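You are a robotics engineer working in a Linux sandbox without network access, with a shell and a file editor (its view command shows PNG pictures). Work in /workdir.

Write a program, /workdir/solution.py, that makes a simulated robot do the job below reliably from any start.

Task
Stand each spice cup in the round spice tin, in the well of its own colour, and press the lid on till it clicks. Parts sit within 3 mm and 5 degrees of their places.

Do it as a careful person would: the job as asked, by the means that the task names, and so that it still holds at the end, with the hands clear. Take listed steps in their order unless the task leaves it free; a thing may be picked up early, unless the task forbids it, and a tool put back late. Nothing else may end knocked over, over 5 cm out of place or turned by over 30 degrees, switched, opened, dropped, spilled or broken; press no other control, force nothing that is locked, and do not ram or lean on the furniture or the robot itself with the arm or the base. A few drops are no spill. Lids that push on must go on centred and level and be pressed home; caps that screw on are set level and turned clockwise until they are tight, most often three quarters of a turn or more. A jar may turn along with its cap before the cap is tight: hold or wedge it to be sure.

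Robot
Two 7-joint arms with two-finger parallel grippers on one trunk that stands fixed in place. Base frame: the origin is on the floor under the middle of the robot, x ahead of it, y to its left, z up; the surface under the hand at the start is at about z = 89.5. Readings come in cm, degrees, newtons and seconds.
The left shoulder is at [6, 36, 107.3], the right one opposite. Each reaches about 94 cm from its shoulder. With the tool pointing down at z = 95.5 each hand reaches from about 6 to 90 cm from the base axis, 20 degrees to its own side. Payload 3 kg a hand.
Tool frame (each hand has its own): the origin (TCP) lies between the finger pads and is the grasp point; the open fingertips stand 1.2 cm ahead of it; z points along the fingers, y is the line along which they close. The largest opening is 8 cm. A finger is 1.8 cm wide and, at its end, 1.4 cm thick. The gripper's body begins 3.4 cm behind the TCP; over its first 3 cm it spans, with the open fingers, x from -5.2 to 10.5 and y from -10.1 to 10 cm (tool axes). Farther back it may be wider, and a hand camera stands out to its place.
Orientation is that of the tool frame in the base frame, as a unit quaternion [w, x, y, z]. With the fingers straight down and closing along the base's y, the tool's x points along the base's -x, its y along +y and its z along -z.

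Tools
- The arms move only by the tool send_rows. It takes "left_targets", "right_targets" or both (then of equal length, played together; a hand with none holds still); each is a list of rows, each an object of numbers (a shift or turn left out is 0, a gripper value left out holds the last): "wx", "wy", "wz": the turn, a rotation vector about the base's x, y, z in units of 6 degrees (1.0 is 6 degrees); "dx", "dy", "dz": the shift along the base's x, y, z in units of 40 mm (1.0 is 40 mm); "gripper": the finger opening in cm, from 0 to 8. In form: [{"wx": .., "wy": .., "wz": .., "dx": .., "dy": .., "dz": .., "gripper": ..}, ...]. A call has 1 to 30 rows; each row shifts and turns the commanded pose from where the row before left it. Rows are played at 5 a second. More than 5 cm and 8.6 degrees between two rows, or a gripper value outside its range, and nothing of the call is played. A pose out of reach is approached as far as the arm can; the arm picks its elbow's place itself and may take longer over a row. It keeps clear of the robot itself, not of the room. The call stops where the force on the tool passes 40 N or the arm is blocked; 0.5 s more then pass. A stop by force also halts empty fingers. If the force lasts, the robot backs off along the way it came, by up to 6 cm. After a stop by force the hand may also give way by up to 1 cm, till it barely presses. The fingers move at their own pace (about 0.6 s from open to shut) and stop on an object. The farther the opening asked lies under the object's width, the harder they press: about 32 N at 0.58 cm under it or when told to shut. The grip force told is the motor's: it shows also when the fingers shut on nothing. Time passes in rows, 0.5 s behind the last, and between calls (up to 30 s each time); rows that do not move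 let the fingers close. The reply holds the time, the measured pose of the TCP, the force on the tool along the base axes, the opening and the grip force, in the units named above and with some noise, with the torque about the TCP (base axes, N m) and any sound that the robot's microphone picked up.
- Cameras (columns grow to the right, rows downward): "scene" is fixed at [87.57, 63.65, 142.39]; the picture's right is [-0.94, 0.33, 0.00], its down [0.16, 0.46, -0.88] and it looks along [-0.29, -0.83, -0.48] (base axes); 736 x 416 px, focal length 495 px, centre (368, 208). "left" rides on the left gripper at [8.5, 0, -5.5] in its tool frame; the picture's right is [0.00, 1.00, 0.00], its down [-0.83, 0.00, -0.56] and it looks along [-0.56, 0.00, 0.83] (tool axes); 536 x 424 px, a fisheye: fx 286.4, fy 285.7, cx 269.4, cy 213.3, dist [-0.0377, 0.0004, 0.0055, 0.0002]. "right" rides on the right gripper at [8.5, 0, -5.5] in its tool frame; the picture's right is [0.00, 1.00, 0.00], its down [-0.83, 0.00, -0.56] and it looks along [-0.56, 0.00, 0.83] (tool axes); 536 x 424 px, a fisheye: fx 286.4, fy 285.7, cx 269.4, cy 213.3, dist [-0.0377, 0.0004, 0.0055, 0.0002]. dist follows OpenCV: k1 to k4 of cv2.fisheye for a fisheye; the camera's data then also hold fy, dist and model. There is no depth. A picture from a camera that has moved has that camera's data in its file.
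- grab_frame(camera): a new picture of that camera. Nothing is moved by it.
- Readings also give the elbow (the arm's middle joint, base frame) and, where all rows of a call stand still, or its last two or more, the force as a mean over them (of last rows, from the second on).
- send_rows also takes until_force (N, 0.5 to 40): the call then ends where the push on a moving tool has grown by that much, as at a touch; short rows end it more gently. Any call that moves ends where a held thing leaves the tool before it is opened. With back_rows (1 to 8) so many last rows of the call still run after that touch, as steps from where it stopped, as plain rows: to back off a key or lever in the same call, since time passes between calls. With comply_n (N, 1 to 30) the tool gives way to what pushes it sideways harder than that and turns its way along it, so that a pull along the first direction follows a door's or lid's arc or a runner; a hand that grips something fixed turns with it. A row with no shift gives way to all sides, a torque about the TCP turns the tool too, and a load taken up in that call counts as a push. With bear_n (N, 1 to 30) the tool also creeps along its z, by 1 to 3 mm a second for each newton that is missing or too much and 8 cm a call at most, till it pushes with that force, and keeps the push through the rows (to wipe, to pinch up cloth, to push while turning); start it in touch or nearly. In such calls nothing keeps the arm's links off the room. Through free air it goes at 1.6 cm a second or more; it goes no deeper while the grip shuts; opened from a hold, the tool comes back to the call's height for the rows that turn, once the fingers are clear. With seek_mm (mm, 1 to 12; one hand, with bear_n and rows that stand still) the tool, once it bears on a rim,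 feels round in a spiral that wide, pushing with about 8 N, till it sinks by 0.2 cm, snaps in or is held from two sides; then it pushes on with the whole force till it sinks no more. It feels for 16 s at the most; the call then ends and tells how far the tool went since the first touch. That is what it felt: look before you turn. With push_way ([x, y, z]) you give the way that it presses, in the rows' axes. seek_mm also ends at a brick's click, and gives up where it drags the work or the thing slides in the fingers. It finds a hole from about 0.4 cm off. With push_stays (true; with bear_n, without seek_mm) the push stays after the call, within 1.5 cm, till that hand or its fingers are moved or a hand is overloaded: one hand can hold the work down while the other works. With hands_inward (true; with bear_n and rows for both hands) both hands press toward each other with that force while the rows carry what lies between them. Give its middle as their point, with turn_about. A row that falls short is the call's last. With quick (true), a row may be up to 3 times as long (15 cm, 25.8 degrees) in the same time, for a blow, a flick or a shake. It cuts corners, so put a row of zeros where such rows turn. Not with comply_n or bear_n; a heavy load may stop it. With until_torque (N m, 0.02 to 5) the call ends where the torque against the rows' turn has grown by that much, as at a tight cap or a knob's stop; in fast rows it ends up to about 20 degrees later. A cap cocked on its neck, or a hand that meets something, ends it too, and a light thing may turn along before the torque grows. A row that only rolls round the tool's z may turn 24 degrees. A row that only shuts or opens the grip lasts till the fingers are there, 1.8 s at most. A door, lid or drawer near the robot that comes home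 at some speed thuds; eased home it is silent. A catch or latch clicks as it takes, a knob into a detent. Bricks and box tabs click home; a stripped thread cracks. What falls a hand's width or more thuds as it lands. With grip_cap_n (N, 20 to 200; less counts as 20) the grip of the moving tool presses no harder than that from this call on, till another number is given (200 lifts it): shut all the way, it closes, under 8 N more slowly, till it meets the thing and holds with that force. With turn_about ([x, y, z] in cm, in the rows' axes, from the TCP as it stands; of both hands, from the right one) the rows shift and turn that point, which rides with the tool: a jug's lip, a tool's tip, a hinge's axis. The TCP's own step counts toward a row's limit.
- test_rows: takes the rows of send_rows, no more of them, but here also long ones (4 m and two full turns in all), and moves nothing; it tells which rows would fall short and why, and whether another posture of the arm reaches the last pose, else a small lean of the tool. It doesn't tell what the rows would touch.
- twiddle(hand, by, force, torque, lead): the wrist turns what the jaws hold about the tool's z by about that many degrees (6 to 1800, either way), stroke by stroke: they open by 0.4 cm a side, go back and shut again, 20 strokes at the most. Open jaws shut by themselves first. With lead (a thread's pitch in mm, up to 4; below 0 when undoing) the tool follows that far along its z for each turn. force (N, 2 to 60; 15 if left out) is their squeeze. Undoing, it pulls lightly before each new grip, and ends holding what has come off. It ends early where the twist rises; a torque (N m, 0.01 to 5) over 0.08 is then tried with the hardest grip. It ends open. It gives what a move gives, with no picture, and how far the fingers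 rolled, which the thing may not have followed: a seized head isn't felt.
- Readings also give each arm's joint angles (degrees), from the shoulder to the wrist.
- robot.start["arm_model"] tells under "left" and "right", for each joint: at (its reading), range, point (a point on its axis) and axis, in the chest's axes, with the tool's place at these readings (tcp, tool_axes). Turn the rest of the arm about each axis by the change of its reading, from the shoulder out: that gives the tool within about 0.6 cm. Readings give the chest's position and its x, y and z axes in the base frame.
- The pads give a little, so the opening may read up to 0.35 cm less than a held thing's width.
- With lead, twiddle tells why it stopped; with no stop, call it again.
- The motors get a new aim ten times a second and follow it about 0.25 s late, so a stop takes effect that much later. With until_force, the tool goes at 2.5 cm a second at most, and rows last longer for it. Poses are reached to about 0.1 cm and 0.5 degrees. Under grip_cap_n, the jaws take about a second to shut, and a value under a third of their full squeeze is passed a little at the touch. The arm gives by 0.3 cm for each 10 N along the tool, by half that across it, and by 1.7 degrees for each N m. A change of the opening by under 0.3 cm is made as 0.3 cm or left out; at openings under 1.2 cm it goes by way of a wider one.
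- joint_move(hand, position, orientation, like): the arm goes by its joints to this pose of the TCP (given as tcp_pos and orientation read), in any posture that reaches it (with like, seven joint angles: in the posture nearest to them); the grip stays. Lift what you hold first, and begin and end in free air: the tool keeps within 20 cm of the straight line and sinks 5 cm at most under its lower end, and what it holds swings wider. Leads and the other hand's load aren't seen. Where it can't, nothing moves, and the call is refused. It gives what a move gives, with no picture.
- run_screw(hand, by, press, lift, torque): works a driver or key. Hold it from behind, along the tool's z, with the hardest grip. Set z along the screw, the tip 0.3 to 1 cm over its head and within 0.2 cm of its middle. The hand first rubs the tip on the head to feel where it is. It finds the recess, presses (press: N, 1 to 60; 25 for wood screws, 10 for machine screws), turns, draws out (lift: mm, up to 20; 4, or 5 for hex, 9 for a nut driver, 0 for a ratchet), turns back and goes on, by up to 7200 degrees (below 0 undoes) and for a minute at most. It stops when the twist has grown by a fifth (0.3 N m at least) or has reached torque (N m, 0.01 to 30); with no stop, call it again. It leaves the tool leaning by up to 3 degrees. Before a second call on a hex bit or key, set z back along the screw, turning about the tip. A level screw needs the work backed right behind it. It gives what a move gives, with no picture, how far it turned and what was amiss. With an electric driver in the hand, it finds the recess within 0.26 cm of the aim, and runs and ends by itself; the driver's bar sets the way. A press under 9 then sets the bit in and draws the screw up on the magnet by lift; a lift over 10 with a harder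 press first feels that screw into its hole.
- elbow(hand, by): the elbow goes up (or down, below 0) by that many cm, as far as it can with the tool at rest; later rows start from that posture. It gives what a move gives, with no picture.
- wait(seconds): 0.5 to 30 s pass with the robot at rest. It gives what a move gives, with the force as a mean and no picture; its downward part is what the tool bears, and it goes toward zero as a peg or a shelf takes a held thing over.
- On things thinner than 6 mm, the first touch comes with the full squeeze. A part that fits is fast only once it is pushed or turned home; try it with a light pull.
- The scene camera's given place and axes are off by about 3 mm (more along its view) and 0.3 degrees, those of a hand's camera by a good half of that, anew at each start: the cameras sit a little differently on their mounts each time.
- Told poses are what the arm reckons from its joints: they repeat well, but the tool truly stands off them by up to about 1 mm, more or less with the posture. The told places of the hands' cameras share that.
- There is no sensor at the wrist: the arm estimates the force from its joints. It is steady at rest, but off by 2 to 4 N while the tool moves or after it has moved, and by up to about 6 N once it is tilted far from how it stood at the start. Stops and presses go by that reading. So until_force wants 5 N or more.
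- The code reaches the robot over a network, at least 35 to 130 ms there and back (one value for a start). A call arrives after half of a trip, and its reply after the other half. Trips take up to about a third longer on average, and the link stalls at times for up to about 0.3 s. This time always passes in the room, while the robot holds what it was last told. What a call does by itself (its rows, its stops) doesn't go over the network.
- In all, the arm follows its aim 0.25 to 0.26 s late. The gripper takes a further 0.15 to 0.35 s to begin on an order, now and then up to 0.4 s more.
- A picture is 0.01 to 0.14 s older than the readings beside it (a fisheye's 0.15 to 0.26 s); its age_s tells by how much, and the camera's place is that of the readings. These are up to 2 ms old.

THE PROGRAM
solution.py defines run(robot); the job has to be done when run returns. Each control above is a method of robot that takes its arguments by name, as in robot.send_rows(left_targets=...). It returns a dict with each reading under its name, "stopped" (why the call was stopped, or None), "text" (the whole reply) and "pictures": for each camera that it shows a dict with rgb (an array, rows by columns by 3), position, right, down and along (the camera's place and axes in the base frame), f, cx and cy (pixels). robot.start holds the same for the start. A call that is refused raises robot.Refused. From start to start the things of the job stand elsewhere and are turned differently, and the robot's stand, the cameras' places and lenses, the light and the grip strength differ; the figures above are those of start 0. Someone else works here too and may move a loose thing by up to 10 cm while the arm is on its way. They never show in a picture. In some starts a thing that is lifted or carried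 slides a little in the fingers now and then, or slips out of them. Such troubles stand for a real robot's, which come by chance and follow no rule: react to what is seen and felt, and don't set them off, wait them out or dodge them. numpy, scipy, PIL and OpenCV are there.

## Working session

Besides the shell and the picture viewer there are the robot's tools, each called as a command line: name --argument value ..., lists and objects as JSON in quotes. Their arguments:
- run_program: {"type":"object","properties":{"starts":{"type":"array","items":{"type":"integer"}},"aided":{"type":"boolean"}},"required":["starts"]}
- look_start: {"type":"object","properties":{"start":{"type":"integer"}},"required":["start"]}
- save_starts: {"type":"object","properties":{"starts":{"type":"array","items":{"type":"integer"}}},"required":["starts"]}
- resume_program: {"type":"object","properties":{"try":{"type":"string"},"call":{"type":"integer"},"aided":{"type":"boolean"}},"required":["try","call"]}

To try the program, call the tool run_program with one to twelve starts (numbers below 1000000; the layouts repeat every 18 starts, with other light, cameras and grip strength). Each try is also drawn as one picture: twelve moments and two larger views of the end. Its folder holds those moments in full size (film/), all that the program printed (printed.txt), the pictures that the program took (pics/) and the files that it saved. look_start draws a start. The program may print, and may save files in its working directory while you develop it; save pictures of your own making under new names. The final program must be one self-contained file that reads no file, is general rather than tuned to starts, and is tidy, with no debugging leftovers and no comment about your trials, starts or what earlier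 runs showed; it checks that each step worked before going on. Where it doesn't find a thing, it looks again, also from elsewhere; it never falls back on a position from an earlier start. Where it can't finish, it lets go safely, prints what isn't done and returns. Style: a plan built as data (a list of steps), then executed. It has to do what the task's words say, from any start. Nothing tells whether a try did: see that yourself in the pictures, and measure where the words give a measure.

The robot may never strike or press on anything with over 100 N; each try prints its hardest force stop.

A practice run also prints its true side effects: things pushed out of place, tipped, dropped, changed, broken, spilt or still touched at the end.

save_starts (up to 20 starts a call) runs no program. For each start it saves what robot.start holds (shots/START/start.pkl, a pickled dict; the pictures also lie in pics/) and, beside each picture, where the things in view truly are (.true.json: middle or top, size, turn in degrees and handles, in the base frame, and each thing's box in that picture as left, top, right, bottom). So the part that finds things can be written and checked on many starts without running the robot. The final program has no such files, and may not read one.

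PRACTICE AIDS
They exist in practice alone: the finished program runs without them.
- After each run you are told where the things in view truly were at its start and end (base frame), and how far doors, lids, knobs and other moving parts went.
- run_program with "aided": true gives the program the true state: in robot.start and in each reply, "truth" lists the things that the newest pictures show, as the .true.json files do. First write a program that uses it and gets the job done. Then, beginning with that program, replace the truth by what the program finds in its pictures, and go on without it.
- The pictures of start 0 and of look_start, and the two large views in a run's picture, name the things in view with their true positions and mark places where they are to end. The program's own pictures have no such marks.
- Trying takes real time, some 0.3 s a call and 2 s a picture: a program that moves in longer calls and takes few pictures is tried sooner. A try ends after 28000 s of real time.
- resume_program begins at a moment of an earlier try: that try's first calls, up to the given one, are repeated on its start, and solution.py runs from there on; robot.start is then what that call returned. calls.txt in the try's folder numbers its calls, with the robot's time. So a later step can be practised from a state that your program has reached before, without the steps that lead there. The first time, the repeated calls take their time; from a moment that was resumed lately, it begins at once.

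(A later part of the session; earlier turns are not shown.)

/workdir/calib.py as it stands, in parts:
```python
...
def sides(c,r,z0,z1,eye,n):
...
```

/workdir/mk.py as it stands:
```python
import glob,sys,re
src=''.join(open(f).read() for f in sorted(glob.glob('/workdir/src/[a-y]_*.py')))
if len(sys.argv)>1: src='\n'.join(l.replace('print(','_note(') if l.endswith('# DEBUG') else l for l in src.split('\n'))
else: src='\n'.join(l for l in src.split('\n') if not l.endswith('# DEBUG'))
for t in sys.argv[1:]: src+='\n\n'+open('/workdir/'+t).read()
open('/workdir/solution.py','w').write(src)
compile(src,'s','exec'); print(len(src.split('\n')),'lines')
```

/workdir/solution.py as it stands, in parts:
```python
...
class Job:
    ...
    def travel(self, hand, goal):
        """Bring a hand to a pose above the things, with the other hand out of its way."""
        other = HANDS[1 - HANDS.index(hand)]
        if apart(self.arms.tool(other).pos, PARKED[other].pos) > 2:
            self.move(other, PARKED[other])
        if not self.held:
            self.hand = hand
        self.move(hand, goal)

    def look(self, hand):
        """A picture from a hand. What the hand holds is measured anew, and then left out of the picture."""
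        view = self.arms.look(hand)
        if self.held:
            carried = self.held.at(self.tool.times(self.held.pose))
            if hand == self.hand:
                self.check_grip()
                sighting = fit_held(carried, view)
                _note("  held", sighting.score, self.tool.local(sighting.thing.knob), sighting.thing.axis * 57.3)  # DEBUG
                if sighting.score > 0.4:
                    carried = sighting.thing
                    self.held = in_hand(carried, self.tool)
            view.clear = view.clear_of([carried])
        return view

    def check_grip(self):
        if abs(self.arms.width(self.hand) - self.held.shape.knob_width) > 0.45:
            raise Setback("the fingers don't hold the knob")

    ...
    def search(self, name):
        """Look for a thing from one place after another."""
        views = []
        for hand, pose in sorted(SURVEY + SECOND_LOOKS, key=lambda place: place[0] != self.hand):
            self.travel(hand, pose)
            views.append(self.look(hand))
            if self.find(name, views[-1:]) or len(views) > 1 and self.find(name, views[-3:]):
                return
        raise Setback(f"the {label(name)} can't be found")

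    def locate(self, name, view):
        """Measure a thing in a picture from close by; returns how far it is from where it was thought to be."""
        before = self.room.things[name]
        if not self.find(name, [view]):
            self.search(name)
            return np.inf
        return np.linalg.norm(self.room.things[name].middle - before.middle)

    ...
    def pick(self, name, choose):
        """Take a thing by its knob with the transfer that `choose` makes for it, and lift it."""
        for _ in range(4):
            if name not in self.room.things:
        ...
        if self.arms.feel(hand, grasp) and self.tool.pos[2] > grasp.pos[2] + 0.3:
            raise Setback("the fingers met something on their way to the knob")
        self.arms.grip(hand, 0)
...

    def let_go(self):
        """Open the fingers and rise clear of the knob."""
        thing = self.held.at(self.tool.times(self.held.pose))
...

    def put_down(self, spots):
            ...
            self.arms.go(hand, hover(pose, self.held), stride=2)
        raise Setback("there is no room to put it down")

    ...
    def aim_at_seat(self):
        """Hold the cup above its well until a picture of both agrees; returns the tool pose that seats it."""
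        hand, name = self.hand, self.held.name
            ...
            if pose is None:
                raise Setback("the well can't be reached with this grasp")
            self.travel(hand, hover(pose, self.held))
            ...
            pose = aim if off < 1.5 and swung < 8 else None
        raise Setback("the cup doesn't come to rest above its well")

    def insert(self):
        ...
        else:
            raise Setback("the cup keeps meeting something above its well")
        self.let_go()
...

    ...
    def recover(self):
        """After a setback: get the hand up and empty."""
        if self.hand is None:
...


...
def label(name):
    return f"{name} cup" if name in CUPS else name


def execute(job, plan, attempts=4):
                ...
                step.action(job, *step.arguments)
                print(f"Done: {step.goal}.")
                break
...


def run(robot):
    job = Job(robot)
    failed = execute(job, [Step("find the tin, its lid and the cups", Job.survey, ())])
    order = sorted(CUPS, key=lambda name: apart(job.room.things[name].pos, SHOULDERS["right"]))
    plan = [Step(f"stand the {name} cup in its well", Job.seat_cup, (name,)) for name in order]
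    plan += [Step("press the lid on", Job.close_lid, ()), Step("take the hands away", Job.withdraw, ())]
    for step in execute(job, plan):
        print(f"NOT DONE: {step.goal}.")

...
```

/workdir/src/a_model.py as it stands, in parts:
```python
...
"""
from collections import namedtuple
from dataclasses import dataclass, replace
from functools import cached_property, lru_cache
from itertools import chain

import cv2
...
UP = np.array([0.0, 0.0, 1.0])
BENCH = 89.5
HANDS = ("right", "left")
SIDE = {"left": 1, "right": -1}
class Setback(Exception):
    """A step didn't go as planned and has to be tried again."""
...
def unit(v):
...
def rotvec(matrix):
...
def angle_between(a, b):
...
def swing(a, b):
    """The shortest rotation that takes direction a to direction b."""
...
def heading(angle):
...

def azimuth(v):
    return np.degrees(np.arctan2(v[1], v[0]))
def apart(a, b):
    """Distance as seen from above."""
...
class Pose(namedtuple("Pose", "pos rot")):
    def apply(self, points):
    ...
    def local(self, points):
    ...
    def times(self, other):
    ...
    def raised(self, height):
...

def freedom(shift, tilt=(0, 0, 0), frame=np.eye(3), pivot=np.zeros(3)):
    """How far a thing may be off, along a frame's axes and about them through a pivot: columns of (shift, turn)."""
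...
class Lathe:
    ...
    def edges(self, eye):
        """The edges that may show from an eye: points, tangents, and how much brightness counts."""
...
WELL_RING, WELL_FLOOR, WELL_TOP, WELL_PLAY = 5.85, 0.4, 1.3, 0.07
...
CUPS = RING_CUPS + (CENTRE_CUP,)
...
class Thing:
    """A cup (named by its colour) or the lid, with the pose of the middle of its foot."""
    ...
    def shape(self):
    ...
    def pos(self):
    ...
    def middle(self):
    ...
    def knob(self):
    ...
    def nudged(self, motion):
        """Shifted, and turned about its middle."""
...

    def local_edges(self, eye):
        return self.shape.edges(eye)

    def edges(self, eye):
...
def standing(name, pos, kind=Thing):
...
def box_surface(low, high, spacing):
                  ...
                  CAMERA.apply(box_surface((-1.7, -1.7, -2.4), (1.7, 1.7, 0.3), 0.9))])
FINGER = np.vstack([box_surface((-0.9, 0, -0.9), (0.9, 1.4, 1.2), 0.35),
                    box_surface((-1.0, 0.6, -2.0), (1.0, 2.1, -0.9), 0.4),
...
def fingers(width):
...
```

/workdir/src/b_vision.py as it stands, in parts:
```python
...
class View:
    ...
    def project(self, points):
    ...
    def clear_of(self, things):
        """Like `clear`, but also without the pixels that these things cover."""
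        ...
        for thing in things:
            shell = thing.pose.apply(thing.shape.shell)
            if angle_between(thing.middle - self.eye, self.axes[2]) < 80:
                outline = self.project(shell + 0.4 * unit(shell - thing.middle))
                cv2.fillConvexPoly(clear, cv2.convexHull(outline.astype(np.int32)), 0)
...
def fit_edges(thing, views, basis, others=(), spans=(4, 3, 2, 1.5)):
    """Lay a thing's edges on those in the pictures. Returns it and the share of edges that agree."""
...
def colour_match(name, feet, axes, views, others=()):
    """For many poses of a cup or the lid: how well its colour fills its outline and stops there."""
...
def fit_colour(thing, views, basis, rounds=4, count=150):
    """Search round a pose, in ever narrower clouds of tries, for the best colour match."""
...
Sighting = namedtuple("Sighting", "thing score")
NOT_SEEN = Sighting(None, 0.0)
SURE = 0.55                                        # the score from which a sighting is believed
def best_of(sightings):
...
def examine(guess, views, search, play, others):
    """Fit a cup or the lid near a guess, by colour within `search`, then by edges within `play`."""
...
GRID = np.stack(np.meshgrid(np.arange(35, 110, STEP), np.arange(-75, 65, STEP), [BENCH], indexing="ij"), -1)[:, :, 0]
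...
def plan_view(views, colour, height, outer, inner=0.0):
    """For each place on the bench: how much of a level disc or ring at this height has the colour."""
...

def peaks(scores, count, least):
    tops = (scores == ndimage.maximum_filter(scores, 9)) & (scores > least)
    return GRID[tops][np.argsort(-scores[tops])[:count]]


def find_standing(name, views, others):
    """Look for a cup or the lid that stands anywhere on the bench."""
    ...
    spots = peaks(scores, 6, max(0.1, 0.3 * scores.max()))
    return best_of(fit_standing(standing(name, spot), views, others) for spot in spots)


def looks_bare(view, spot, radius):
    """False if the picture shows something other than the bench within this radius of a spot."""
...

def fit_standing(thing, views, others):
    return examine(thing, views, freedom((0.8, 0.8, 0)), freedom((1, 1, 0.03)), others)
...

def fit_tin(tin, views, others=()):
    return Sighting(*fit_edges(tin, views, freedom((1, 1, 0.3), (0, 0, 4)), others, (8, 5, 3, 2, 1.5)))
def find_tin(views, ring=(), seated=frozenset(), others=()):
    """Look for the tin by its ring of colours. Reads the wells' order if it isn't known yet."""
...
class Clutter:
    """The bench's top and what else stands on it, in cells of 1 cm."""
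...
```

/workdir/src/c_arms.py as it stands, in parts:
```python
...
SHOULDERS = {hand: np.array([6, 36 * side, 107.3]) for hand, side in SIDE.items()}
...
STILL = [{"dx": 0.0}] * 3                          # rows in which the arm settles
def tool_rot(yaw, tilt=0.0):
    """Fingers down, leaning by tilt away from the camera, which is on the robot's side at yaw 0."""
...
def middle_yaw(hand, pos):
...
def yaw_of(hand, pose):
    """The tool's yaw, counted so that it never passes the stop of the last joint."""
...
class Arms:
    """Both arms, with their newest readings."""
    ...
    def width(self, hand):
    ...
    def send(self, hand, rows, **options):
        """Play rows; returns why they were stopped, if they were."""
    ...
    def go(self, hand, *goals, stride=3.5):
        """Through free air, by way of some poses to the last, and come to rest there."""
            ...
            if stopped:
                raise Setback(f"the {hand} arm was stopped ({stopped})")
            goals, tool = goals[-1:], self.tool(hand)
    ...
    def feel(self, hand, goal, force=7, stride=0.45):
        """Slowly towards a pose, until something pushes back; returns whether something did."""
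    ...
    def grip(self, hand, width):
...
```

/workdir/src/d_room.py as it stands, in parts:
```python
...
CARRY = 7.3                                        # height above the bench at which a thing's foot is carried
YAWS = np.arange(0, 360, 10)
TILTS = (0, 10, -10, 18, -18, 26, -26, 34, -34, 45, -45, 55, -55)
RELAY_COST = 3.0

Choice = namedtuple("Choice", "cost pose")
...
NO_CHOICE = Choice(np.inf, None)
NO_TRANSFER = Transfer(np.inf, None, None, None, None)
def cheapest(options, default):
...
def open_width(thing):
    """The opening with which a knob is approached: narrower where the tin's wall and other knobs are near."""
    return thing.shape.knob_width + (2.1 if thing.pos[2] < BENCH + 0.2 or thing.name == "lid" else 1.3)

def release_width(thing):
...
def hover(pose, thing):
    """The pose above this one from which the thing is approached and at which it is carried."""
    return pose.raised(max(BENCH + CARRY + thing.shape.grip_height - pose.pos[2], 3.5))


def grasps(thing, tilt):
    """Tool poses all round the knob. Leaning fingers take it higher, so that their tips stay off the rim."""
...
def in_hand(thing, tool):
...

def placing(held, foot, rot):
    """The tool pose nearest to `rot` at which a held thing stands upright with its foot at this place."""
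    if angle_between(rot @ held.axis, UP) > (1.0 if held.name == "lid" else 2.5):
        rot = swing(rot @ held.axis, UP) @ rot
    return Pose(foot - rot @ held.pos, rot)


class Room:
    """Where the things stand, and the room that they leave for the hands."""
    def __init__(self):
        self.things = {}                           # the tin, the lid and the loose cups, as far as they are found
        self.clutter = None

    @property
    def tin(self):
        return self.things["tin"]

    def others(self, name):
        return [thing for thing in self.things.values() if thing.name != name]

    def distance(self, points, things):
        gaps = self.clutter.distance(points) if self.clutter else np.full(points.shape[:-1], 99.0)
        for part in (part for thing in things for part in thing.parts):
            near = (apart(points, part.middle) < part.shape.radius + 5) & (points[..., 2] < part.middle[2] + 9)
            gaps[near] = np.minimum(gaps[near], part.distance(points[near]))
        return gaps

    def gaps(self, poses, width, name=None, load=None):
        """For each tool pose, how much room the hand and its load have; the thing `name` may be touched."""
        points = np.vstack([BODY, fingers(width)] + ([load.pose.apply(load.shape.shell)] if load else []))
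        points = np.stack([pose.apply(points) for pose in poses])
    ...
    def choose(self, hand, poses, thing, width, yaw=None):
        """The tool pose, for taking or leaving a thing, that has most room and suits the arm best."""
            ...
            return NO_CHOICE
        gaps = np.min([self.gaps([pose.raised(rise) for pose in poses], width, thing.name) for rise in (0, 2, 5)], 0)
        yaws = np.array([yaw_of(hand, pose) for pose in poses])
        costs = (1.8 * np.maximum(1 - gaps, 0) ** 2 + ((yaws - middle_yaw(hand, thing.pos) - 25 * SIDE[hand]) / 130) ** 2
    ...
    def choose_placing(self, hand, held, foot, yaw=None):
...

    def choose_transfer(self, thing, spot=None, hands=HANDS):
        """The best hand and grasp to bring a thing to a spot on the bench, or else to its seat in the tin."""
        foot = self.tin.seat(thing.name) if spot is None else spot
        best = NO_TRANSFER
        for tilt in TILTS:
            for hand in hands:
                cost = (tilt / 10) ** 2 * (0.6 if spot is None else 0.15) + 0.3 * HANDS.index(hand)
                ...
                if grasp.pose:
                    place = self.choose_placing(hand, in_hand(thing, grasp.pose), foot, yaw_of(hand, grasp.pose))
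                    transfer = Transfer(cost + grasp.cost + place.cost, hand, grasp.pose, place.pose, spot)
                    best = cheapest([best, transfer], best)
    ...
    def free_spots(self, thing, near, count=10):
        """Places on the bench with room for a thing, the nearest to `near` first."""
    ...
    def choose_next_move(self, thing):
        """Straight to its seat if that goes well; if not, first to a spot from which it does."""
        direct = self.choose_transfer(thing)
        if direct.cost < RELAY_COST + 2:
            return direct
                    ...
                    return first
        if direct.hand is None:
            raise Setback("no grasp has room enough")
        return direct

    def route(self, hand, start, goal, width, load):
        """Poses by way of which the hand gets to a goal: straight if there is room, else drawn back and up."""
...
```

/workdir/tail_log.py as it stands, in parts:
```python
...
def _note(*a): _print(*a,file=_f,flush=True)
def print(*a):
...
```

View /workdir/view/show2.png

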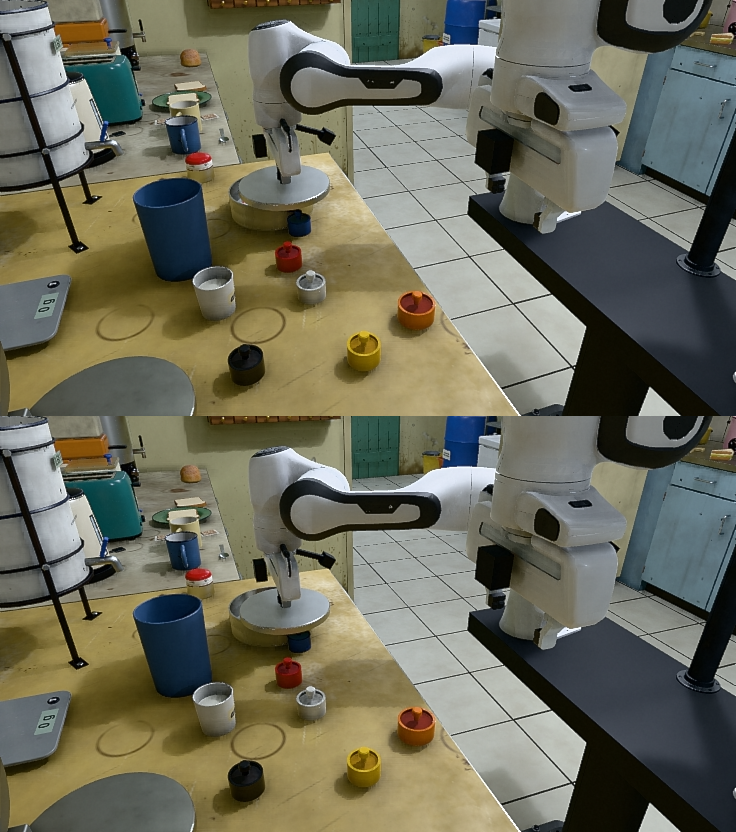

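```bash
cd /workdir; cp -r src src_v1; python - <<'E'
import re
def sub(path, old, new, count=1):
    s=open(path).read(); assert s.count(old)>=1, (path, old); open(path,'w').write(s.replace(old,new) if count==0 else s.replace(old,new,count))

A='src/a_model.py'
sub(A,'''from collections import namedtuple
from dataclasses import dataclass, replace
from functools import cached_property, lru_cache
''','''from collections import Counter, namedtuple
from dataclasses import dataclass, replace
from functools import cached_property, lru_cache, partial
''')
sub(A,'''def azimuth(v):''','''def directions(count):
    """Unit vectors spread evenly over the sphere, from the top down."""
    z = np.linspace(1, -1, count)[:, None]
    return np.sqrt(1 - z ** 2) * heading(137.5 * np.arange(count)) + z * UP


def azimuth(v):''')
sub(A,'''    @property
    def parts(self):
        return [self]

    def at(self, pose):''','''    @property
    def shell(self):
        return self.pose.apply(self.shape.shell)

    @property
    def bottom(self):
        return self.shell[:, 2].min()

    @property
    def stands_on_bench(self):
        return self.tilt < 6 and self.pos[2] < BENCH + 0.25

    @property
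    def parts(self):
        return [self]

    def at(self, pose):''')
sub(A,'''    def local_edges(self, eye):
        parts = [self.shape.edges(eye)]''','''    def offset(self, thing):
        """How far a cup's or the lid's middle is from where it belongs."""
        return np.linalg.norm(thing.middle - standing(thing.name, self.seat(thing.name)).middle)

    def local_edges(self, eye):
        parts = [self.shape.edges(eye)]''')

B='src/b_vision.py'
sub(B,'''            shell = thing.pose.apply(thing.shape.shell)
            if angle_between(thing.middle - self.eye, self.axes[2]) < 80:
                outline = self.project(shell + 0.4 * unit(shell - thing.middle))''','''            if angle_between(thing.middle - self.eye, self.axes[2]) < 80:
                outline = self.project(thing.shell + 0.4 * unit(thing.shell - thing.middle))''')
sub(B,'''def peaks(scores, count, least):
    tops = (scores == ndimage.maximum_filter(scores, 9)) & (scores > least)
    return GRID[tops][np.argsort(-scores[tops])[:count]]
''','''def peaks(scores, count, least, places=GRID):
    tops = (scores == ndimage.maximum_filter(scores, 9)) & (scores > least)
    return places[tops][np.argsort(-scores[tops])[:count]]
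''')
sub(B,'''def looks_bare(view, spot, radius):''','''def find_fallen(name, views, others):
    """Look, in pictures from several sides, for a cup or the lid that lies in any way and on anything."""
    heights = np.arange(2, 10.0)
    if name == "lid":
        core, axes = 3.2, directions(400)[:60]
        layers = [plan_view(views, "black", h, 1.0) * plan_view(views, "white", h - 1.8, 5.0, 2.5) for h in heights]
    else:
        core, axes = 1.7, directions(120)
        layers = [plan_view(views, name, h, 2.0) - 0.5 * plan_view(views, name, h, 5.0, 4.0) for h in heights]
    sightings = []
    for spot in peaks(np.max(layers, 0), 4, 0.25, GRID + heights[np.argmax(layers, 0)][..., None] * UP):
        matches = colour_match(name, spot - core * axes, axes, views)
        for _ in range(4):
            axis = axes[matches.argmax()]
            matches[axes @ axis > (0.98 if name == "lid" else 0.8)] = -1
            guess = Thing(name, Pose(spot - core * axis, swing(UP, axis)))
            sightings.append(examine(guess, views, freedom(0.5, 12), freedom(0.4, 8), others))
    return best_of(sighting for sighting in sightings if sighting.thing.bottom > BENCH - 0.5)


def find_anyhow(name, views, others, tin):
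    """Look for a cup or the lid on the bench, in or on the tin, or fallen; the plainest answer is preferred."""
    sightings = [find_standing(name, views, others)]
    fallen = find_fallen(name, views, others)
    sightings.append(fallen._replace(score=fallen.score - 0.04))
    if name in CUPS:
        for well in set(CUPS) - tin.seated:
            sightings.append(fit_again(standing(name, tin.seat(well), SunkCup), views, others))
    print("  anyhow", [(round(s.score, 2), s.thing and s.thing.pos, s.thing and round(s.thing.tilt)) for s in sightings if s.score > 0.3])  # DEBUG
    return best_of(sightings)


def looks_bare(view, spot, radius):''')
s=open(B).read()
i=s.index('def fit_standing'); j=s.index('def fit_tin')
s=s[:i]+'''def fit_again(thing, views, others):
    """Measure a cup or the lid close to where it is thought to be."""
    if thing.stands_on_bench:
        upright = standing(thing.name, [*thing.pos[:2], BENCH])
        return examine(upright, views, freedom((0.8, 0.8, 0)), freedom((1, 1, 0.03)), others)
    return examine(thing, views, freedom(0.1, 2), freedom(0.2, 3), others)


def fit_held(thing, view):
    """Measure how a cup or the lid hangs in the fingers. A slide or swing counts only if it shows clearly."""
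    play = freedom((0.15, 0.1, 0.15), (1, 3, 0), view.tool.rot, view.tool.pos - thing.middle)
    guesses = [(thing, 0.15, 0.0), (thing, 1, 0.04), (fit_colour(thing, [view], 4 * play), 4, 0.1)]
    guesses += [(thing.nudged(np.r_[slide * view.tool.rot[:, 2], 0, 0, 0]), 1, 0.1) for slide in (0.55, 1.1)]
    sightings = []
    for guess, size, doubt in guesses:
        fitted, support = fit_edges(guess, [view], size * play, (), (8, 5, 3, 2, 1.5) if size >= 1 else (3, 2, 1.5))
        sightings.append(Sighting(fitted, support - doubt))
    return best_of(sightings)


def looks_seated(name, tin, view):
    """Whether a picture shows clearly that a cup is down in its well, and not caught on the well's edge."""
    seated = standing(name, tin.seat(name), SunkCup)
    guesses = [seated, seated.nudged(np.r_[0.8 * UP, 0, 0, 0])]
    guesses += [seated.nudged(np.r_[0.15 * way + 0.55 * UP, 0.15 * np.cross(way, UP)])
                for way in heading(np.arange(0, 360, 60))]
    play = freedom((0.1, 0.1, 0.15), (2, 2, 0))
    cup, support = best_of(Sighting(*fit_edges(guess, [view], play, [tin])) for guess in guesses)
    print("  seated?", name, round(support, 2), cup.pos - tin.seat(name), round(cup.tilt, 1))  # DEBUG
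    return support > 0.6 and tin.offset(cup) < 0.25 and cup.tilt < 4


'''+s[j:]
s=s.replace("best_of(fit_standing(standing(name, spot), views, others) for spot in spots)","best_of(fit_again(standing(name, spot), views, others) for spot in spots)")
open(B,'w').write(s)
sub(A,'''def freedom(shift, tilt=(0, 0, 0), frame''','''def freedom(shift, tilt=0, frame''')

C='src/c_arms.py'
sub(C,'''                raise Setback(f"the {hand} arm was stopped ({stopped})")''','''                raise Setback(stopped.split(";")[0])''')

D='src/d_room.py'
sub(D,'''TILTS = (0, 10, -10, 18, -18, 26, -26, 34, -34, 45, -45, 55, -55)''','''TILTS = (0, 10, -10, 18, -18, 26, -26, 34, -34, 45, -45, 55, -55, 70, -70, 85, -85)''')
sub(D,'''    return thing.shape.knob_width + (2.1 if thing.pos[2] < BENCH + 0.2 or thing.name == "lid" else 1.3)''',
'''    return thing.shape.knob_width + (2.1 if thing.bottom < BENCH + 0.25 or thing.name == "lid" else 1.3)''')
sub(D,'''    """The pose above this one from which the thing is approached and at which it is carried."""
    return pose.raised(max(BENCH + CARRY + thing.shape.grip_height - pose.pos[2], 3.5))
''','''    """The pose above one that holds a thing, from which it is approached and at which it is carried."""
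    return pose.raised(max(BENCH + CARRY - thing.bottom, 3.5))


def lead_in(pose, thing):
    """The pose from which the fingers move along a thing's axis to its knob."""
    return Pose(pose.pos + 2.8 * thing.axis, pose.rot)
''')
sub(D,'''def placing(held, foot, rot):
    """The tool pose nearest to `rot` at which a held thing stands upright with its foot at this place."""
    if angle_between(rot @ held.axis, UP) > (1.0 if held.name == "lid" else 2.5):
        rot = swing(rot @ held.axis, UP) @ rot
    return Pose(foot - rot @ held.pos, rot)
''','''def carried(held, tool):
    return held.at(tool.times(held.pose))


def placing(held, foot, rot):
    """The tool pose nearest to `rot` at which a held thing stands upright with its foot at this place."""
    if angle_between(rot @ held.axis, UP) > (1.0 if held.name == "lid" else 2.5):
        rot = swing(rot @ held.axis, UP) @ rot
    return Pose(foot - rot @ held.pos, rot)


def laying(held, spot, rot):
    """The tool pose with this orientation at which a held thing, however it hangs, touches down on a spot."""
    thing = carried(held, Pose(np.zeros(3), rot))
    return Pose(spot - [*thing.middle[:2], thing.bottom], rot)
''')
sub(D,'''        self.clutter = None

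''','''        self.last_places = {}                      # where those that have gone missing were last
        self.clutter = None

''')
sub(D,'''    def distance(self, points, things):''','''    def forget(self, name):
        if name != "tin" and name in self.things:
            self.last_places[name] = self.things.pop(name).middle

    def is_seated(self, name):
        return "tin" in self.things and name in self.tin.seated

    def set_seated(self, name, seated):
        """Count a cup as part of the tin, or as a loose thing at its well."""
        if seated:
            self.things.pop(name, None)
        else:
            self.things[name] = standing(name, self.tin.seat(name), SunkCup)
        self.things["tin"] = replace(self.tin, seated=self.tin.seated | {name} if seated else self.tin.seated - {name})

    def distance(self, points, things):''')
sub(D,'''([load.pose.apply(load.shape.shell)] if load else [])''','''([load.shell] if load else [])''')
sub(D,'''        gaps = np.min([self.gaps([pose.raised(rise) for pose in poses], width, thing.name) for rise in (0, 2, 5)], 0)
''','''        ways = [poses, [lead_in(pose, thing) for pose in poses], [pose.raised(4) for pose in poses]]
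        gaps = np.min([self.gaps(way, width, thing.name) for way in ways], 0)
''')
sub(D,'''    def choose_transfer(self, thing, spot=None, hands=HANDS):
        """The best hand and grasp to bring a thing to a spot on the bench, or else to its seat in the tin."""
        foot = self.tin.seat(thing.name) if spot is None else spot
        best = NO_TRANSFER
        for tilt in TILTS:
            for hand in hands:''','''    def choose_laying(self, hand, held, spot, yaw=None):
        """A way to leave a held thing on a spot: upright if that can be done, else as it hangs."""
        upright = self.choose_placing(hand, held, spot, yaw)
        if upright.pose:
            return upright
        poses = [laying(held, spot, tool_rot(angle)) for angle in YAWS]
        choices = [self.choose(hand, [pose], carried(held, pose), release_width(held), yaw) for pose in poses]
        best = cheapest(choices, NO_CHOICE)
        return best._replace(cost=best.cost + LYING_COST)

    def choose_transfer(self, thing, spot=None):
        """The best hand and grasp to bring a thing to a spot on the bench, or else to its seat in the tin."""
        best = NO_TRANSFER
        for tilt in TILTS:
            for hand in HANDS:''')
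sub(D,'''                    place = self.choose_placing(hand, in_hand(thing, grasp.pose), foot, yaw_of(hand, grasp.pose))
''','''                    held, yaw = in_hand(thing, grasp.pose), yaw_of(hand, grasp.pose)
                    place = (self.choose_placing(hand, held, self.tin.seat(thing.name), yaw) if spot is None
                             else self.choose_laying(hand, held, spot, yaw))
''')
sub(D,'''RELAY_COST = 3.0
''','''RELAY_COST, LYING_COST = 3.0, 15.0
''')
sub(D,'''        direct = self.choose_transfer(thing)
        if direct.cost < RELAY_COST + 2:''','''        covers_tin = thing.name == "lid" and not thing.stands_on_bench
        direct = NO_TRANSFER if covers_tin else self.choose_transfer(thing)
        if direct.cost < RELAY_COST + 2:''')
sub(D,'''        if direct.hand is None:
            raise Setback("no grasp has room enough")''','''        if direct.hand is None:
            self.forget(thing.name)
            raise Setback("no grasp has room enough")''')
E
cat > src/e_job.py <<'E'


# ---------------------------------------------------------------- the job

def lookout(hand, x, y, z, yaw=0):
    return hand, Pose(np.array([x, y, z], float), tool_rot(yaw))


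def lookouts_round(spot, preferred):
    """Three places above a spot from which a hand's camera sees it from different sides."""
    hand = min(HANDS, key=lambda hand: apart(spot, SHOULDERS[hand]) - 8 * (hand == preferred))
    x, y, _ = SHOULDERS[hand] + (spot - SHOULDERS[hand]) * min(1, 72 / apart(spot, SHOULDERS[hand]))
    return [lookout(hand, x, y, 112, middle_yaw(hand, spot) + 25 * SIDE[hand] + yaw) for yaw in (70, 0, -70)]


PARKED = dict(lookout(hand, 46, 46 * side, 116) for hand, side in SIDE.items())
SURVEY = [lookout("left", 77, 28, 112, -70), lookout("left", 64, 12, 114),
          lookout("right", 60, -40, 114), lookout("right", 77, -32, 112, 70), lookout("right", 72, -8, 114)]
SEARCH_SPOTS = [np.array([x, y, BENCH]) for x in (60, 80) for y in (-45, -20, 5, 30)]


def label(name):
    return f"{name} cup" if name in CUPS else name


class Job:
    def __init__(self, robot):
        self.arms, self.room = Arms(robot), Room()
        self.first_views = [self.arms.view(hand, robot.start["pictures"][hand]) for hand in HANDS]
        self.hand = HANDS[0]                       # the hand at work; the other one is parked
        self.held = None                           # what it holds, with the pose in the tool's frame
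        self.closed = False

    # ------------------------------------------------ moving and looking

    @property
    def tool(self):
        return self.arms.tool(self.hand)

    def above(self, pose):
        return hover(pose, carried(self.held, pose))

    def is_parked(self, hand):
        return np.linalg.norm(self.arms.tool(hand).pos - PARKED[hand].pos) < 2

    def move(self, hand, goal):
        load = self.held if hand == self.hand else None
        self.arms.go(hand, *self.room.route(hand, self.arms.tool(hand), goal, self.arms.width(hand), load))

    def travel(self, hand, goal):
        """Bring a hand to a pose above the things, with the other hand out of its way."""
        other = HANDS[1 - HANDS.index(hand)]
        if not self.is_parked(other):
            self.move(other, PARKED[other])
        if not self.held:
            self.hand = hand
        self.move(hand, goal)

    def look(self, hand):
        """A picture from a hand. What the hand holds is measured anew, and then left out of the picture."""
        view = self.arms.look(hand)
        if self.held:
            if hand == self.hand:
                self.check_grip()
                sighting = fit_held(carried(self.held, self.tool), view)
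                print("  held", round(sighting.score, 2), self.tool.local(sighting.thing.knob), sighting.thing.axis * 57.3)  # DEBUG
                if sighting.score > 0.4:
                    self.held = in_hand(sighting.thing, self.tool)
            view.clear = view.clear_of([carried(self.held, self.tool)])
        return view

    def has_grip(self):
        return abs(self.arms.width(self.hand) - self.held.shape.knob_width) < 0.45

    def check_grip(self):
        if not self.has_grip():
            raise Setback("the fingers don't hold the knob")

    def believe(self, name, sighting):
        print("  find", name, round(sighting.score, 2), sighting.thing and (sighting.thing.pos, round(sighting.thing.tilt)))  # DEBUG
        if sighting.score >= SURE:
            self.room.things[name] = sighting.thing
        return sighting.score >= SURE

    def find(self, name, views):
        """Look for a thing in pictures, first where it was, then on the bench; returns whether it was found."""
        known, others = self.room.things.get(name), self.room.others(name)
        if name == "tin":
            sighting = fit_tin(known, views, others) if known else NOT_SEEN
            if sighting.score < 0.7:
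                anew = find_tin(views, known.ring, known.seated, others) if known else find_tin(views)
                sighting = best_of([sighting, anew])
        else:
            sighting = fit_again(known, views, others) if known else NOT_SEEN
            if sighting.score < SURE:
                sighting = find_standing(name, views, others)
        return self.believe(name, sighting)

    def search(self, name):
        """Look for a thing from three sides: first at its last place, then all over the bench."""
        room = self.room
        room.forget(name)
        last = room.things[name].pos if name in room.things else room.last_places.get(name, np.mean(SEARCH_SPOTS, 0))
        for spot in sorted([last, *SEARCH_SPOTS], key=partial(apart, last)):
            views = []
            for hand, pose in lookouts_round(spot, self.hand):
                self.travel(hand, pose)
                views.append(self.look(hand))
            found = self.find("tin", views)
            if name != "tin":
                found = self.believe(name, find_anyhow(name, views, room.others(name), room.tin))
            if found:
                return
        raise Setback(f"the {label(name)} can't be found")

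    def locate(self, name, view):
        """Measure a thing in a picture from close by; returns how far it is from where it was thought to be."""
        before = self.room.things[name]
        if not self.find(name, [view]):
            self.search(name)
            return np.inf
        return np.linalg.norm(self.room.things[name].middle - before.middle)

    # ------------------------------------------------ handling

    def open_fingers(self, hand, width):
        if abs(self.arms.width(hand) - width) > 0.3:
            self.arms.grip(hand, width)

    def approach(self, name):
        """Bring the best hand above a thing until a picture from there agrees; returns the transfer."""
        for _ in range(4):
            planned = self.room.things[name]
            transfer = self.room.choose_next_move(planned)
            print("  transfer", name, transfer.hand, round(transfer.cost, 2), transfer.spot, round(yaw_of(transfer.hand, transfer.grasp)), round(yaw_of(transfer.hand, transfer.placing)), round(angle_between(transfer.grasp.rot[:, 2], -UP)), round(angle_between(transfer.placing.rot[:, 2], -UP)))  # DEBUG
            self.open_fingers(transfer.hand, open_width(planned))
            self.travel(transfer.hand, hover(transfer.grasp, planned))
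            if self.locate(name, self.look(transfer.hand)) < 1.0:
                shift = self.room.things[name].knob - planned.knob
                return transfer._replace(grasp=Pose(transfer.grasp.pos + shift, transfer.grasp.rot))
        raise Setback(f"the {label(name)} isn't where it seemed to be")

    def pick(self, name):
        """Take a thing by its knob and lift it; returns the transfer that the grasp was chosen for."""
        transfer = self.approach(name)
        hand, grasp, thing = transfer.hand, transfer.grasp, self.room.things[name]
        self.room.forget(name)
        self.arms.go(hand, lead_in(grasp, thing))
        if self.arms.feel(hand, grasp) and np.linalg.norm(self.tool.pos - grasp.pos) > 0.4:
            raise Setback("the fingers met something on their way to the knob")
        self.arms.grip(hand, 0)
        self.held = in_hand(thing, grasp)
        self.check_grip()
        self.arms.go(hand, self.above(grasp), stride=2)
        self.look(hand)
        return transfer

    def let_go(self):
        """Open the fingers and rise clear of the knob."""
        thing = carried(self.held, self.tool)
        self.arms.grip(self.hand, release_width(thing))
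        self.room.things[thing.name], self.held = thing, None
        self.arms.go(self.hand, hover(self.tool, thing), stride=2)

    def put_down(self, near):
        """Leave the held thing on the nearest spot that the hand can get to and finds bare."""
        hand, name = self.hand, self.held.name
        for spot in self.room.free_spots(self.held, near):
            pose = self.room.choose_laying(hand, self.held, spot, yaw_of(hand, self.tool)).pose
            if pose is None:
                continue
            self.travel(hand, self.above(pose))
            if not looks_bare(self.look(hand), spot, self.held.shape.radius + 0.5):
                continue
            pose = laying(self.held, spot, pose.rot)
            self.arms.go(hand, self.above(pose))
            self.arms.feel(hand, pose.raised(-0.8))
            self.check_grip()
            if self.tool.pos[2] < pose.pos[2] + 1.3:
                upright = carried(self.held, self.tool).tilt < 20
                self.let_go()
                self.room.things[name] = standing(name, spot)
                if not upright:
                    self.room.forget(name)
                return
            self.arms.go(hand, self.above(pose), stride=2)
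        raise Setback("there is no room to put it down")

    def recover(self):
        """After a setback: get the hand up and empty."""
        if self.held and not self.has_grip():
            self.room.last_places[self.held.name] = self.tool.pos
            self.arms.grip(self.hand, release_width(self.held))
            self.held = None
        if self.tool.pos[2] < BENCH + 15:
            self.arms.go(self.hand, self.tool.raised(BENCH + 16 - self.tool.pos[2]), stride=2)
        if self.held:
            self.put_down(self.tool.pos)

    # ------------------------------------------------ cups

    def aim_at_well(self):
        """Hold the cup above its well until a picture of both agrees; returns the tool pose that seats it."""
        hand, name = self.hand, self.held.name
        pose = None
        for _ in range(6):
            if pose is None:
                pose = self.room.choose_placing(hand, self.held, self.room.tin.seat(name), yaw_of(hand, self.tool)).pose
            if pose is None:
                raise Setback("the well can't be reached with this grasp")
            self.travel(hand, self.above(pose))
            self.locate("tin", self.look(hand))
            aim = placing(self.held, self.room.tin.seat(name), pose.rot)
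            off, swung = apart(aim.pos, self.tool.pos), np.linalg.norm(rotvec(aim.rot @ self.tool.rot.T))
            if off < 0.6 and swung < 4:
                return aim
            pose = aim if off < 1.5 and swung < 8 else None
        raise Setback("the cup doesn't come to rest above its well")

    def lower_into_well(self):
        """Lower the held cup until it meets the well's floor, or its edge, from which it slides in when let go."""
        for _ in range(3):
            aim = self.aim_at_well()
            self.arms.go(self.hand, self.above(aim).raised(-0.5))
            if not self.arms.feel(self.hand, aim.raised(1.5)):
                self.arms.feel(self.hand, aim.raised(-0.6), stride=0.3)
            self.check_grip()
            print("  short", self.tool.pos - aim.pos)  # DEBUG
            if self.tool.pos[2] - aim.pos[2] < WELL_TOP - WELL_FLOOR + 0.1:
                return
            self.arms.go(self.hand, self.above(aim), stride=2)
        raise Setback("the cup keeps meeting something above its well")

    def feels_seated(self, name):
        """Touch a cup's knob from above with shut fingers; returns whether it is as low as it should be."""
        cup = standing(name, self.room.tin.seat(name))
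        poses = [pose.raised(cup.shape.height - cup.shape.grip_height + FINGERTIP) for pose in grasps(cup, 0)]
        for hand in sorted(HANDS, key=lambda hand: hand != self.hand):
            touch = self.room.choose(hand, poses, cup, 0, yaw_of(hand, self.arms.tool(hand))).pose
            if touch:
                self.travel(hand, hover(touch, cup))
                self.arms.grip(hand, 0)
                self.arms.feel(hand, touch.raised(-0.9))
                error = self.tool.pos[2] - touch.pos[2]
                print("  probe", name, round(error, 2))  # DEBUG
                self.arms.go(hand, hover(touch, cup), stride=2)
                return abs(error) < 0.3
        return False

    def check_seated(self, name, view=None):
        """Count a cup as seated if a picture shows that clearly, or else if it feels so."""
        self.room.set_seated(name, False)
        if not (view and looks_seated(name, self.room.tin, view) or self.feels_seated(name)):
            self.room.forget(name)
            raise Setback(f"the {label(name)} isn't down in its well")
        self.room.set_seated(name, True)

    # ------------------------------------------------ the lid

    def inspect_tin(self, hand, pose):
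        """Measure the tin as the hand that is to bring the lid sees it, and check every cup once more."""
        self.open_fingers(hand, open_width(self.room.things["lid"]))
        for _ in range(2):
            self.travel(hand, Pose(self.room.tin.pos + 14 * UP, pose.rot))
            view = self.look(hand)
            if self.locate("tin", view) < 1.0:
                break
        else:
            raise Setback("the tin isn't where it seemed to be")
        for name in CUPS:
            self.check_seated(name, view)

    def press_lid(self, rot):
        """Set the held lid level over the rim and press until it clicks."""
        hand, seat = self.hand, self.room.tin.seat("lid")
        self.travel(hand, self.above(placing(self.held, seat, rot)))
        self.look(hand)
        aim = placing(self.held, seat, rot)
        self.arms.go(hand, aim.raised(2.4))
        self.arms.sounds.clear()
        self.arms.feel(hand, aim.raised(-0.5), stride=0.3)
        self.look(hand)
        lid = carried(self.held, self.tool)
        print("  lid at", lid.pos - seat, round(lid.tilt, 1), self.tool.pos - aim.pos)  # DEBUG
        if self.room.tin.offset(lid) > 0.7 or lid.tilt > 2.5:
            raise Setback("the lid doesn't go level over the rim")
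        for force in 30, 38:
            self.arms.feel(hand, self.tool.raised(-1.8), force, stride=0.15)
            print("  lid", self.tool.pos - aim.pos, self.arms.sounds)  # DEBUG
            if self.arms.sounds:
                return
        raise Setback("the lid doesn't click")

    # ------------------------------------------------ the steps

    def survey(self):
        views = list(self.first_views)
        for hand, pose in SURVEY:
            self.travel(hand, pose)
            views.append(self.look(hand))
        if not self.find("tin", views):
            self.search("tin")
        for name in ("lid", *CUPS):
            self.find(name, views)
        self.room.clutter = Clutter(views, self.room.things.values())

    def seat_cup(self, name):
        """Bring a cup to its well or, where that takes another grasp, first to a better spot."""
        if name not in self.room.things:
            self.search(name)
        if self.room.tin.offset(self.room.things[name]) < 0.35:
            return self.check_seated(name)
        transfer = self.pick(name)
        if transfer.spot is not None:
            return self.put_down(transfer.spot)
        self.lower_into_well()
        self.let_go()
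        view = self.look(self.hand)
        self.locate("tin", view)
        self.check_seated(name, view)

    def close_lid(self):
        """Press the lid on or, where it lies awkwardly, first bring it to a better spot."""
        if "lid" not in self.room.things:
            self.search("lid")
        planned = self.room.choose_next_move(self.room.things["lid"])
        if planned.spot is None:
            self.inspect_tin(planned.hand, planned.placing)
        transfer = self.pick("lid")
        if planned.spot is not None or transfer.spot is not None or transfer.hand != planned.hand:
            return self.put_down(self.tool.pos if transfer.spot is None else transfer.spot)
        self.press_lid(planned.placing.rot)
        self.let_go()
        lid, score = fit_again(self.room.things["lid"], [self.look(self.hand)], [])
        print("  lid seen", round(score, 2), lid.pos - self.room.tin.seat("lid"), round(lid.tilt, 1))  # DEBUG
        if score >= SURE and (self.room.tin.offset(lid) > 0.7 or lid.tilt > 3):
            raise Setback("the lid doesn't sit level on the tin")
        self.closed = True

    def withdraw(self):
        for hand in sorted(HANDS, key=lambda hand: hand != self.hand):
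            self.move(hand, PARKED[hand])


# ---------------------------------------------------------------- the plan

Step = namedtuple("Step", "goal action is_done needs", defaults=[()])
ROUNDS, TRIES = 3, 5                               # a step is tried so often before the others get their turn


def make_plan(job):
    """Cups near the tin go first, so that the later ones are carried over a bare bench."""
    room = job.room
    order = sorted(CUPS, key=lambda name: apart(room.things[name].pos, room.tin.pos) if name in room.things else np.inf)
    cups = [Step(f"stand the {name} cup in its well", partial(job.seat_cup, name), partial(room.is_seated, name))
            for name in order]
    return cups + [Step("press the lid on", job.close_lid, lambda: job.closed, tuple(cups))]


def attempt(goal, action):
    try:
        action()
    except Setback as setback:
        print(f"Trying to {goal}: {setback}.")
        return False
    return True


def execute(job, plan):
    """Keep doing the first step that is open and possible; returns the steps that stay undone."""
    tries = Counter()
    while True:
        undone = [step for step in plan if not step.is_done()]
        ready = [step for step in undone if tries[step] < ROUNDS * TRIES and not set(step.needs) & set(undone)]
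        if not ready or job.held:
            return undone
        step = min(ready, key=lambda step: tries[step] // TRIES)
        tries[step] += 1
        if not attempt(step.goal, step.action):
            any(attempt("get the hand clear", job.recover) for _ in range(3))
        if step.is_done():
            print(f"Done: {step.goal}.")


def run(robot):
    job = Job(robot)
    first = Step("find the tin, its lid and the cups", job.survey, lambda: job.room.clutter is not None)
    last = Step("take the hands away", job.withdraw, lambda: all(map(job.is_parked, HANDS)))
    undone = execute(job, [first])
    plan = make_plan(job)
    undone += plan if undone else execute(job, plan)
    for step in undone + execute(job, [last]):
        print(f"NOT DONE: {step.goal}.")
E
python - <<'E'
def sub(path, old, new):
    s=open(path).read(); assert s.count(old)==1, (path, old); open(path,'w').write(s.replace(old,new))
sub('/workdir/src/a_model.py','''FINGER = np.vstack([box_surface((-0.9, 0, -0.9), (0.9, 1.4, 1.2), 0.35),''','''FINGERTIP = 1.2
FINGER = np.vstack([box_surface((-0.9, 0, -0.9), (0.9, 1.4, FINGERTIP), 0.35),''')
sub('/workdir/src/a_model.py','''from itertools import chain
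''','')
E
cd /workdir; python mk.py tail_log.py; python -m pyflakes solution.py 2>&1 | head; cat t_plan.py
```

```text
1466 lines
python3.13: No module named pyflakes
from t_cl import *
ring=('yellow','red','green','white','blue','black','purple')
for i in (map(int,sys.argv[1:])):
    T=truth0(i); L=loadlog(f'005_start{i if i in (8,11,3,9) else 9}')
    views=[logview(L[k]) for k in (0,1,3,4,5,7,8)]; T0=truth0(i if i in (8,11,3,9) else 9)
    R=Room(); R.clutter=Clutter(views,[standing(n,[*T0[n]['centre'][:2],BENCH]) for n in ('tin','lid')+CUPS])
    R.things={n:standing(n,[*T[n]['centre'][:2],BENCH]) for n in ('lid',)+CUPS}
    R.things['tin']=Tin('tin',Pose(np.array([*T['tin']['centre'][:2],BENCH]),turn((T['tin']['yaw']+90)*UP)),ring)
    print('==',i,R.tin.pos)
    for n in sorted(CUPS,key=lambda n:apart(R.things[n].pos,SHOULDERS['right']))+['lid']:
        for k in range(3):
            t0=time.time(); t=R.choose_next_move(R.things[n])
            print(f'{n:7s}',R.things[n].pos[:2],t.hand,'%.1f'%t.cost,t.spot,'yaw %.0f %.0f tilt %.0f'%(yaw_of(t.hand,t.grasp),yaw_of(t.hand,t.placing),np.degrees(np.arcsin(-t.grasp.rot[2,0]))),'gap %.1f %.1f'%(R.gaps([t.grasp],3.5,n)[0],R.gaps([t.placing],2.3,n)[0]),'%.1fs'%(time.time()-t0))
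            if t.spot is None: break
            R.things[n]=standing(n,t.spot)
        del R.things[n]
        if n!='lid': R.things['tin']=replace(R.tin,seated=R.tin.seated|{n})
```

```bash
cd /workdir; python - <<'E'
def sub(path, old, new):
    s=open(path).read(); assert s.count(old)==1, (path, old); open(path,'w').write(s.replace(old,new))
J='/workdir/src/e_job.py'
sub(J,'''    # ------------------------------------------------ cups
''','''    def set_down_here(self):
        """The last resort: lower what the hand holds until it rests on something, and let it go."""
        if self.held:
            name = self.held.name
            self.arms.feel(self.hand, self.tool.raised(BENCH - 0.5 - carried(self.held, self.tool).bottom))
            self.let_go()
            self.room.forget(name)

    # ------------------------------------------------ cups
''')
sub(J,'''        if not ready or job.held:''','''        if not ready:''')
sub(J,'''        if not attempt(step.goal, step.action):
            any(attempt("get the hand clear", job.recover) for _ in range(3))
''','''        remedies = [("get the hand clear", job.recover)] * 3 + [("let go", job.set_down_here)]
        for goal, action in [(step.goal, step.action), *remedies]:
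            if attempt(goal, action):
                break
''')
sub(J,'''            if self.arms.sounds:
                return''','''            if any("snap" in sound or "click" in sound for sound in self.arms.sounds):
                return''')
E
cat > tail_inject.py <<'E'
# test only: let go of carried things on purpose, to exercise the recovery
import random as _random
_random.seed()
_travel=Job.travel
_hit=Counter()
def _inj(self,hand,goal):
    if self.held and hand==self.hand and _hit[self.held.name]<1 and apart(goal.pos,self.room.tin.pos)<9 and apart(goal.pos,self.tool.pos)>6 and (_random.random()<_P or self.held.name=='lid'):
        _hit[self.held.name]+=1
        rows=self.arms.rows(hand,self.room.route(hand,self.tool,goal,1.4,self.held),3.5)
        left=np.cumsum([4*np.hypot(r['dx'],r['dy']) for r in rows][::-1])[::-1]
        d=_random.uniform(1,16 if self.held.name=='lid' else 12); k=int(np.argmin(abs(left-d)))
        rows=[dict(r) for r in (rows+STILL)[:k+4]]; rows[max(k-1,0)]['gripper']=self.held.shape.knob_width+2.0
        _note('  INJECT',self.held.name,round(d,1))
        self.arms.send(hand,rows); self.arms.go(hand,self.tool.raised(3)); self.arms.grip(hand,0)
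        raise Setback('test drop')
    _travel(self,hand,goal)
Job.travel=_inj
_P=0.5
E
python mk.py tail_log.py tail_inject.py && python t_plan.py 8 | head -20
```

```text
1496 lines
== 8 [ 62.5 -11.1  89.5]
blue    [56.9  3.9] right 0.3 None yaw 60 30 tilt -0 gap 1.2 0.7 0.5s
green   [58.4 11.4] right 0.6 None yaw 60 100 tilt -0 gap 3.0 0.7 0.3s
purple  [72.2  5. ] left 0.9 None yaw -50 -50 tilt 10 gap 1.0 1.0 0.8s
black   [ 81.8 -16.9] right 1.5 None yaw 30 70 tilt 10 gap 1.7 0.4 0.3s
red     [79.9 -3.4] right 4.9 None yaw -20 40 tilt 18 gap 0.1 0.3 0.6s
orange  [70.2 16.6] left 0.4 None yaw -40 -40 tilt -0 gap 2.9 0.9 0.2s
yellow  [62.1 29. ] left 1.9 None yaw -30 -20 tilt 10 gap 3.3 0.3 0.4s
white   [77.6 29.7] left 1.4 None yaw -30 -40 tilt -0 gap 3.3 0.3 0.6s
lid     [ 64.3 -35.3] right 0.0 None yaw 20 20 tilt -0 gap 2.1 1.3 0.3s
```

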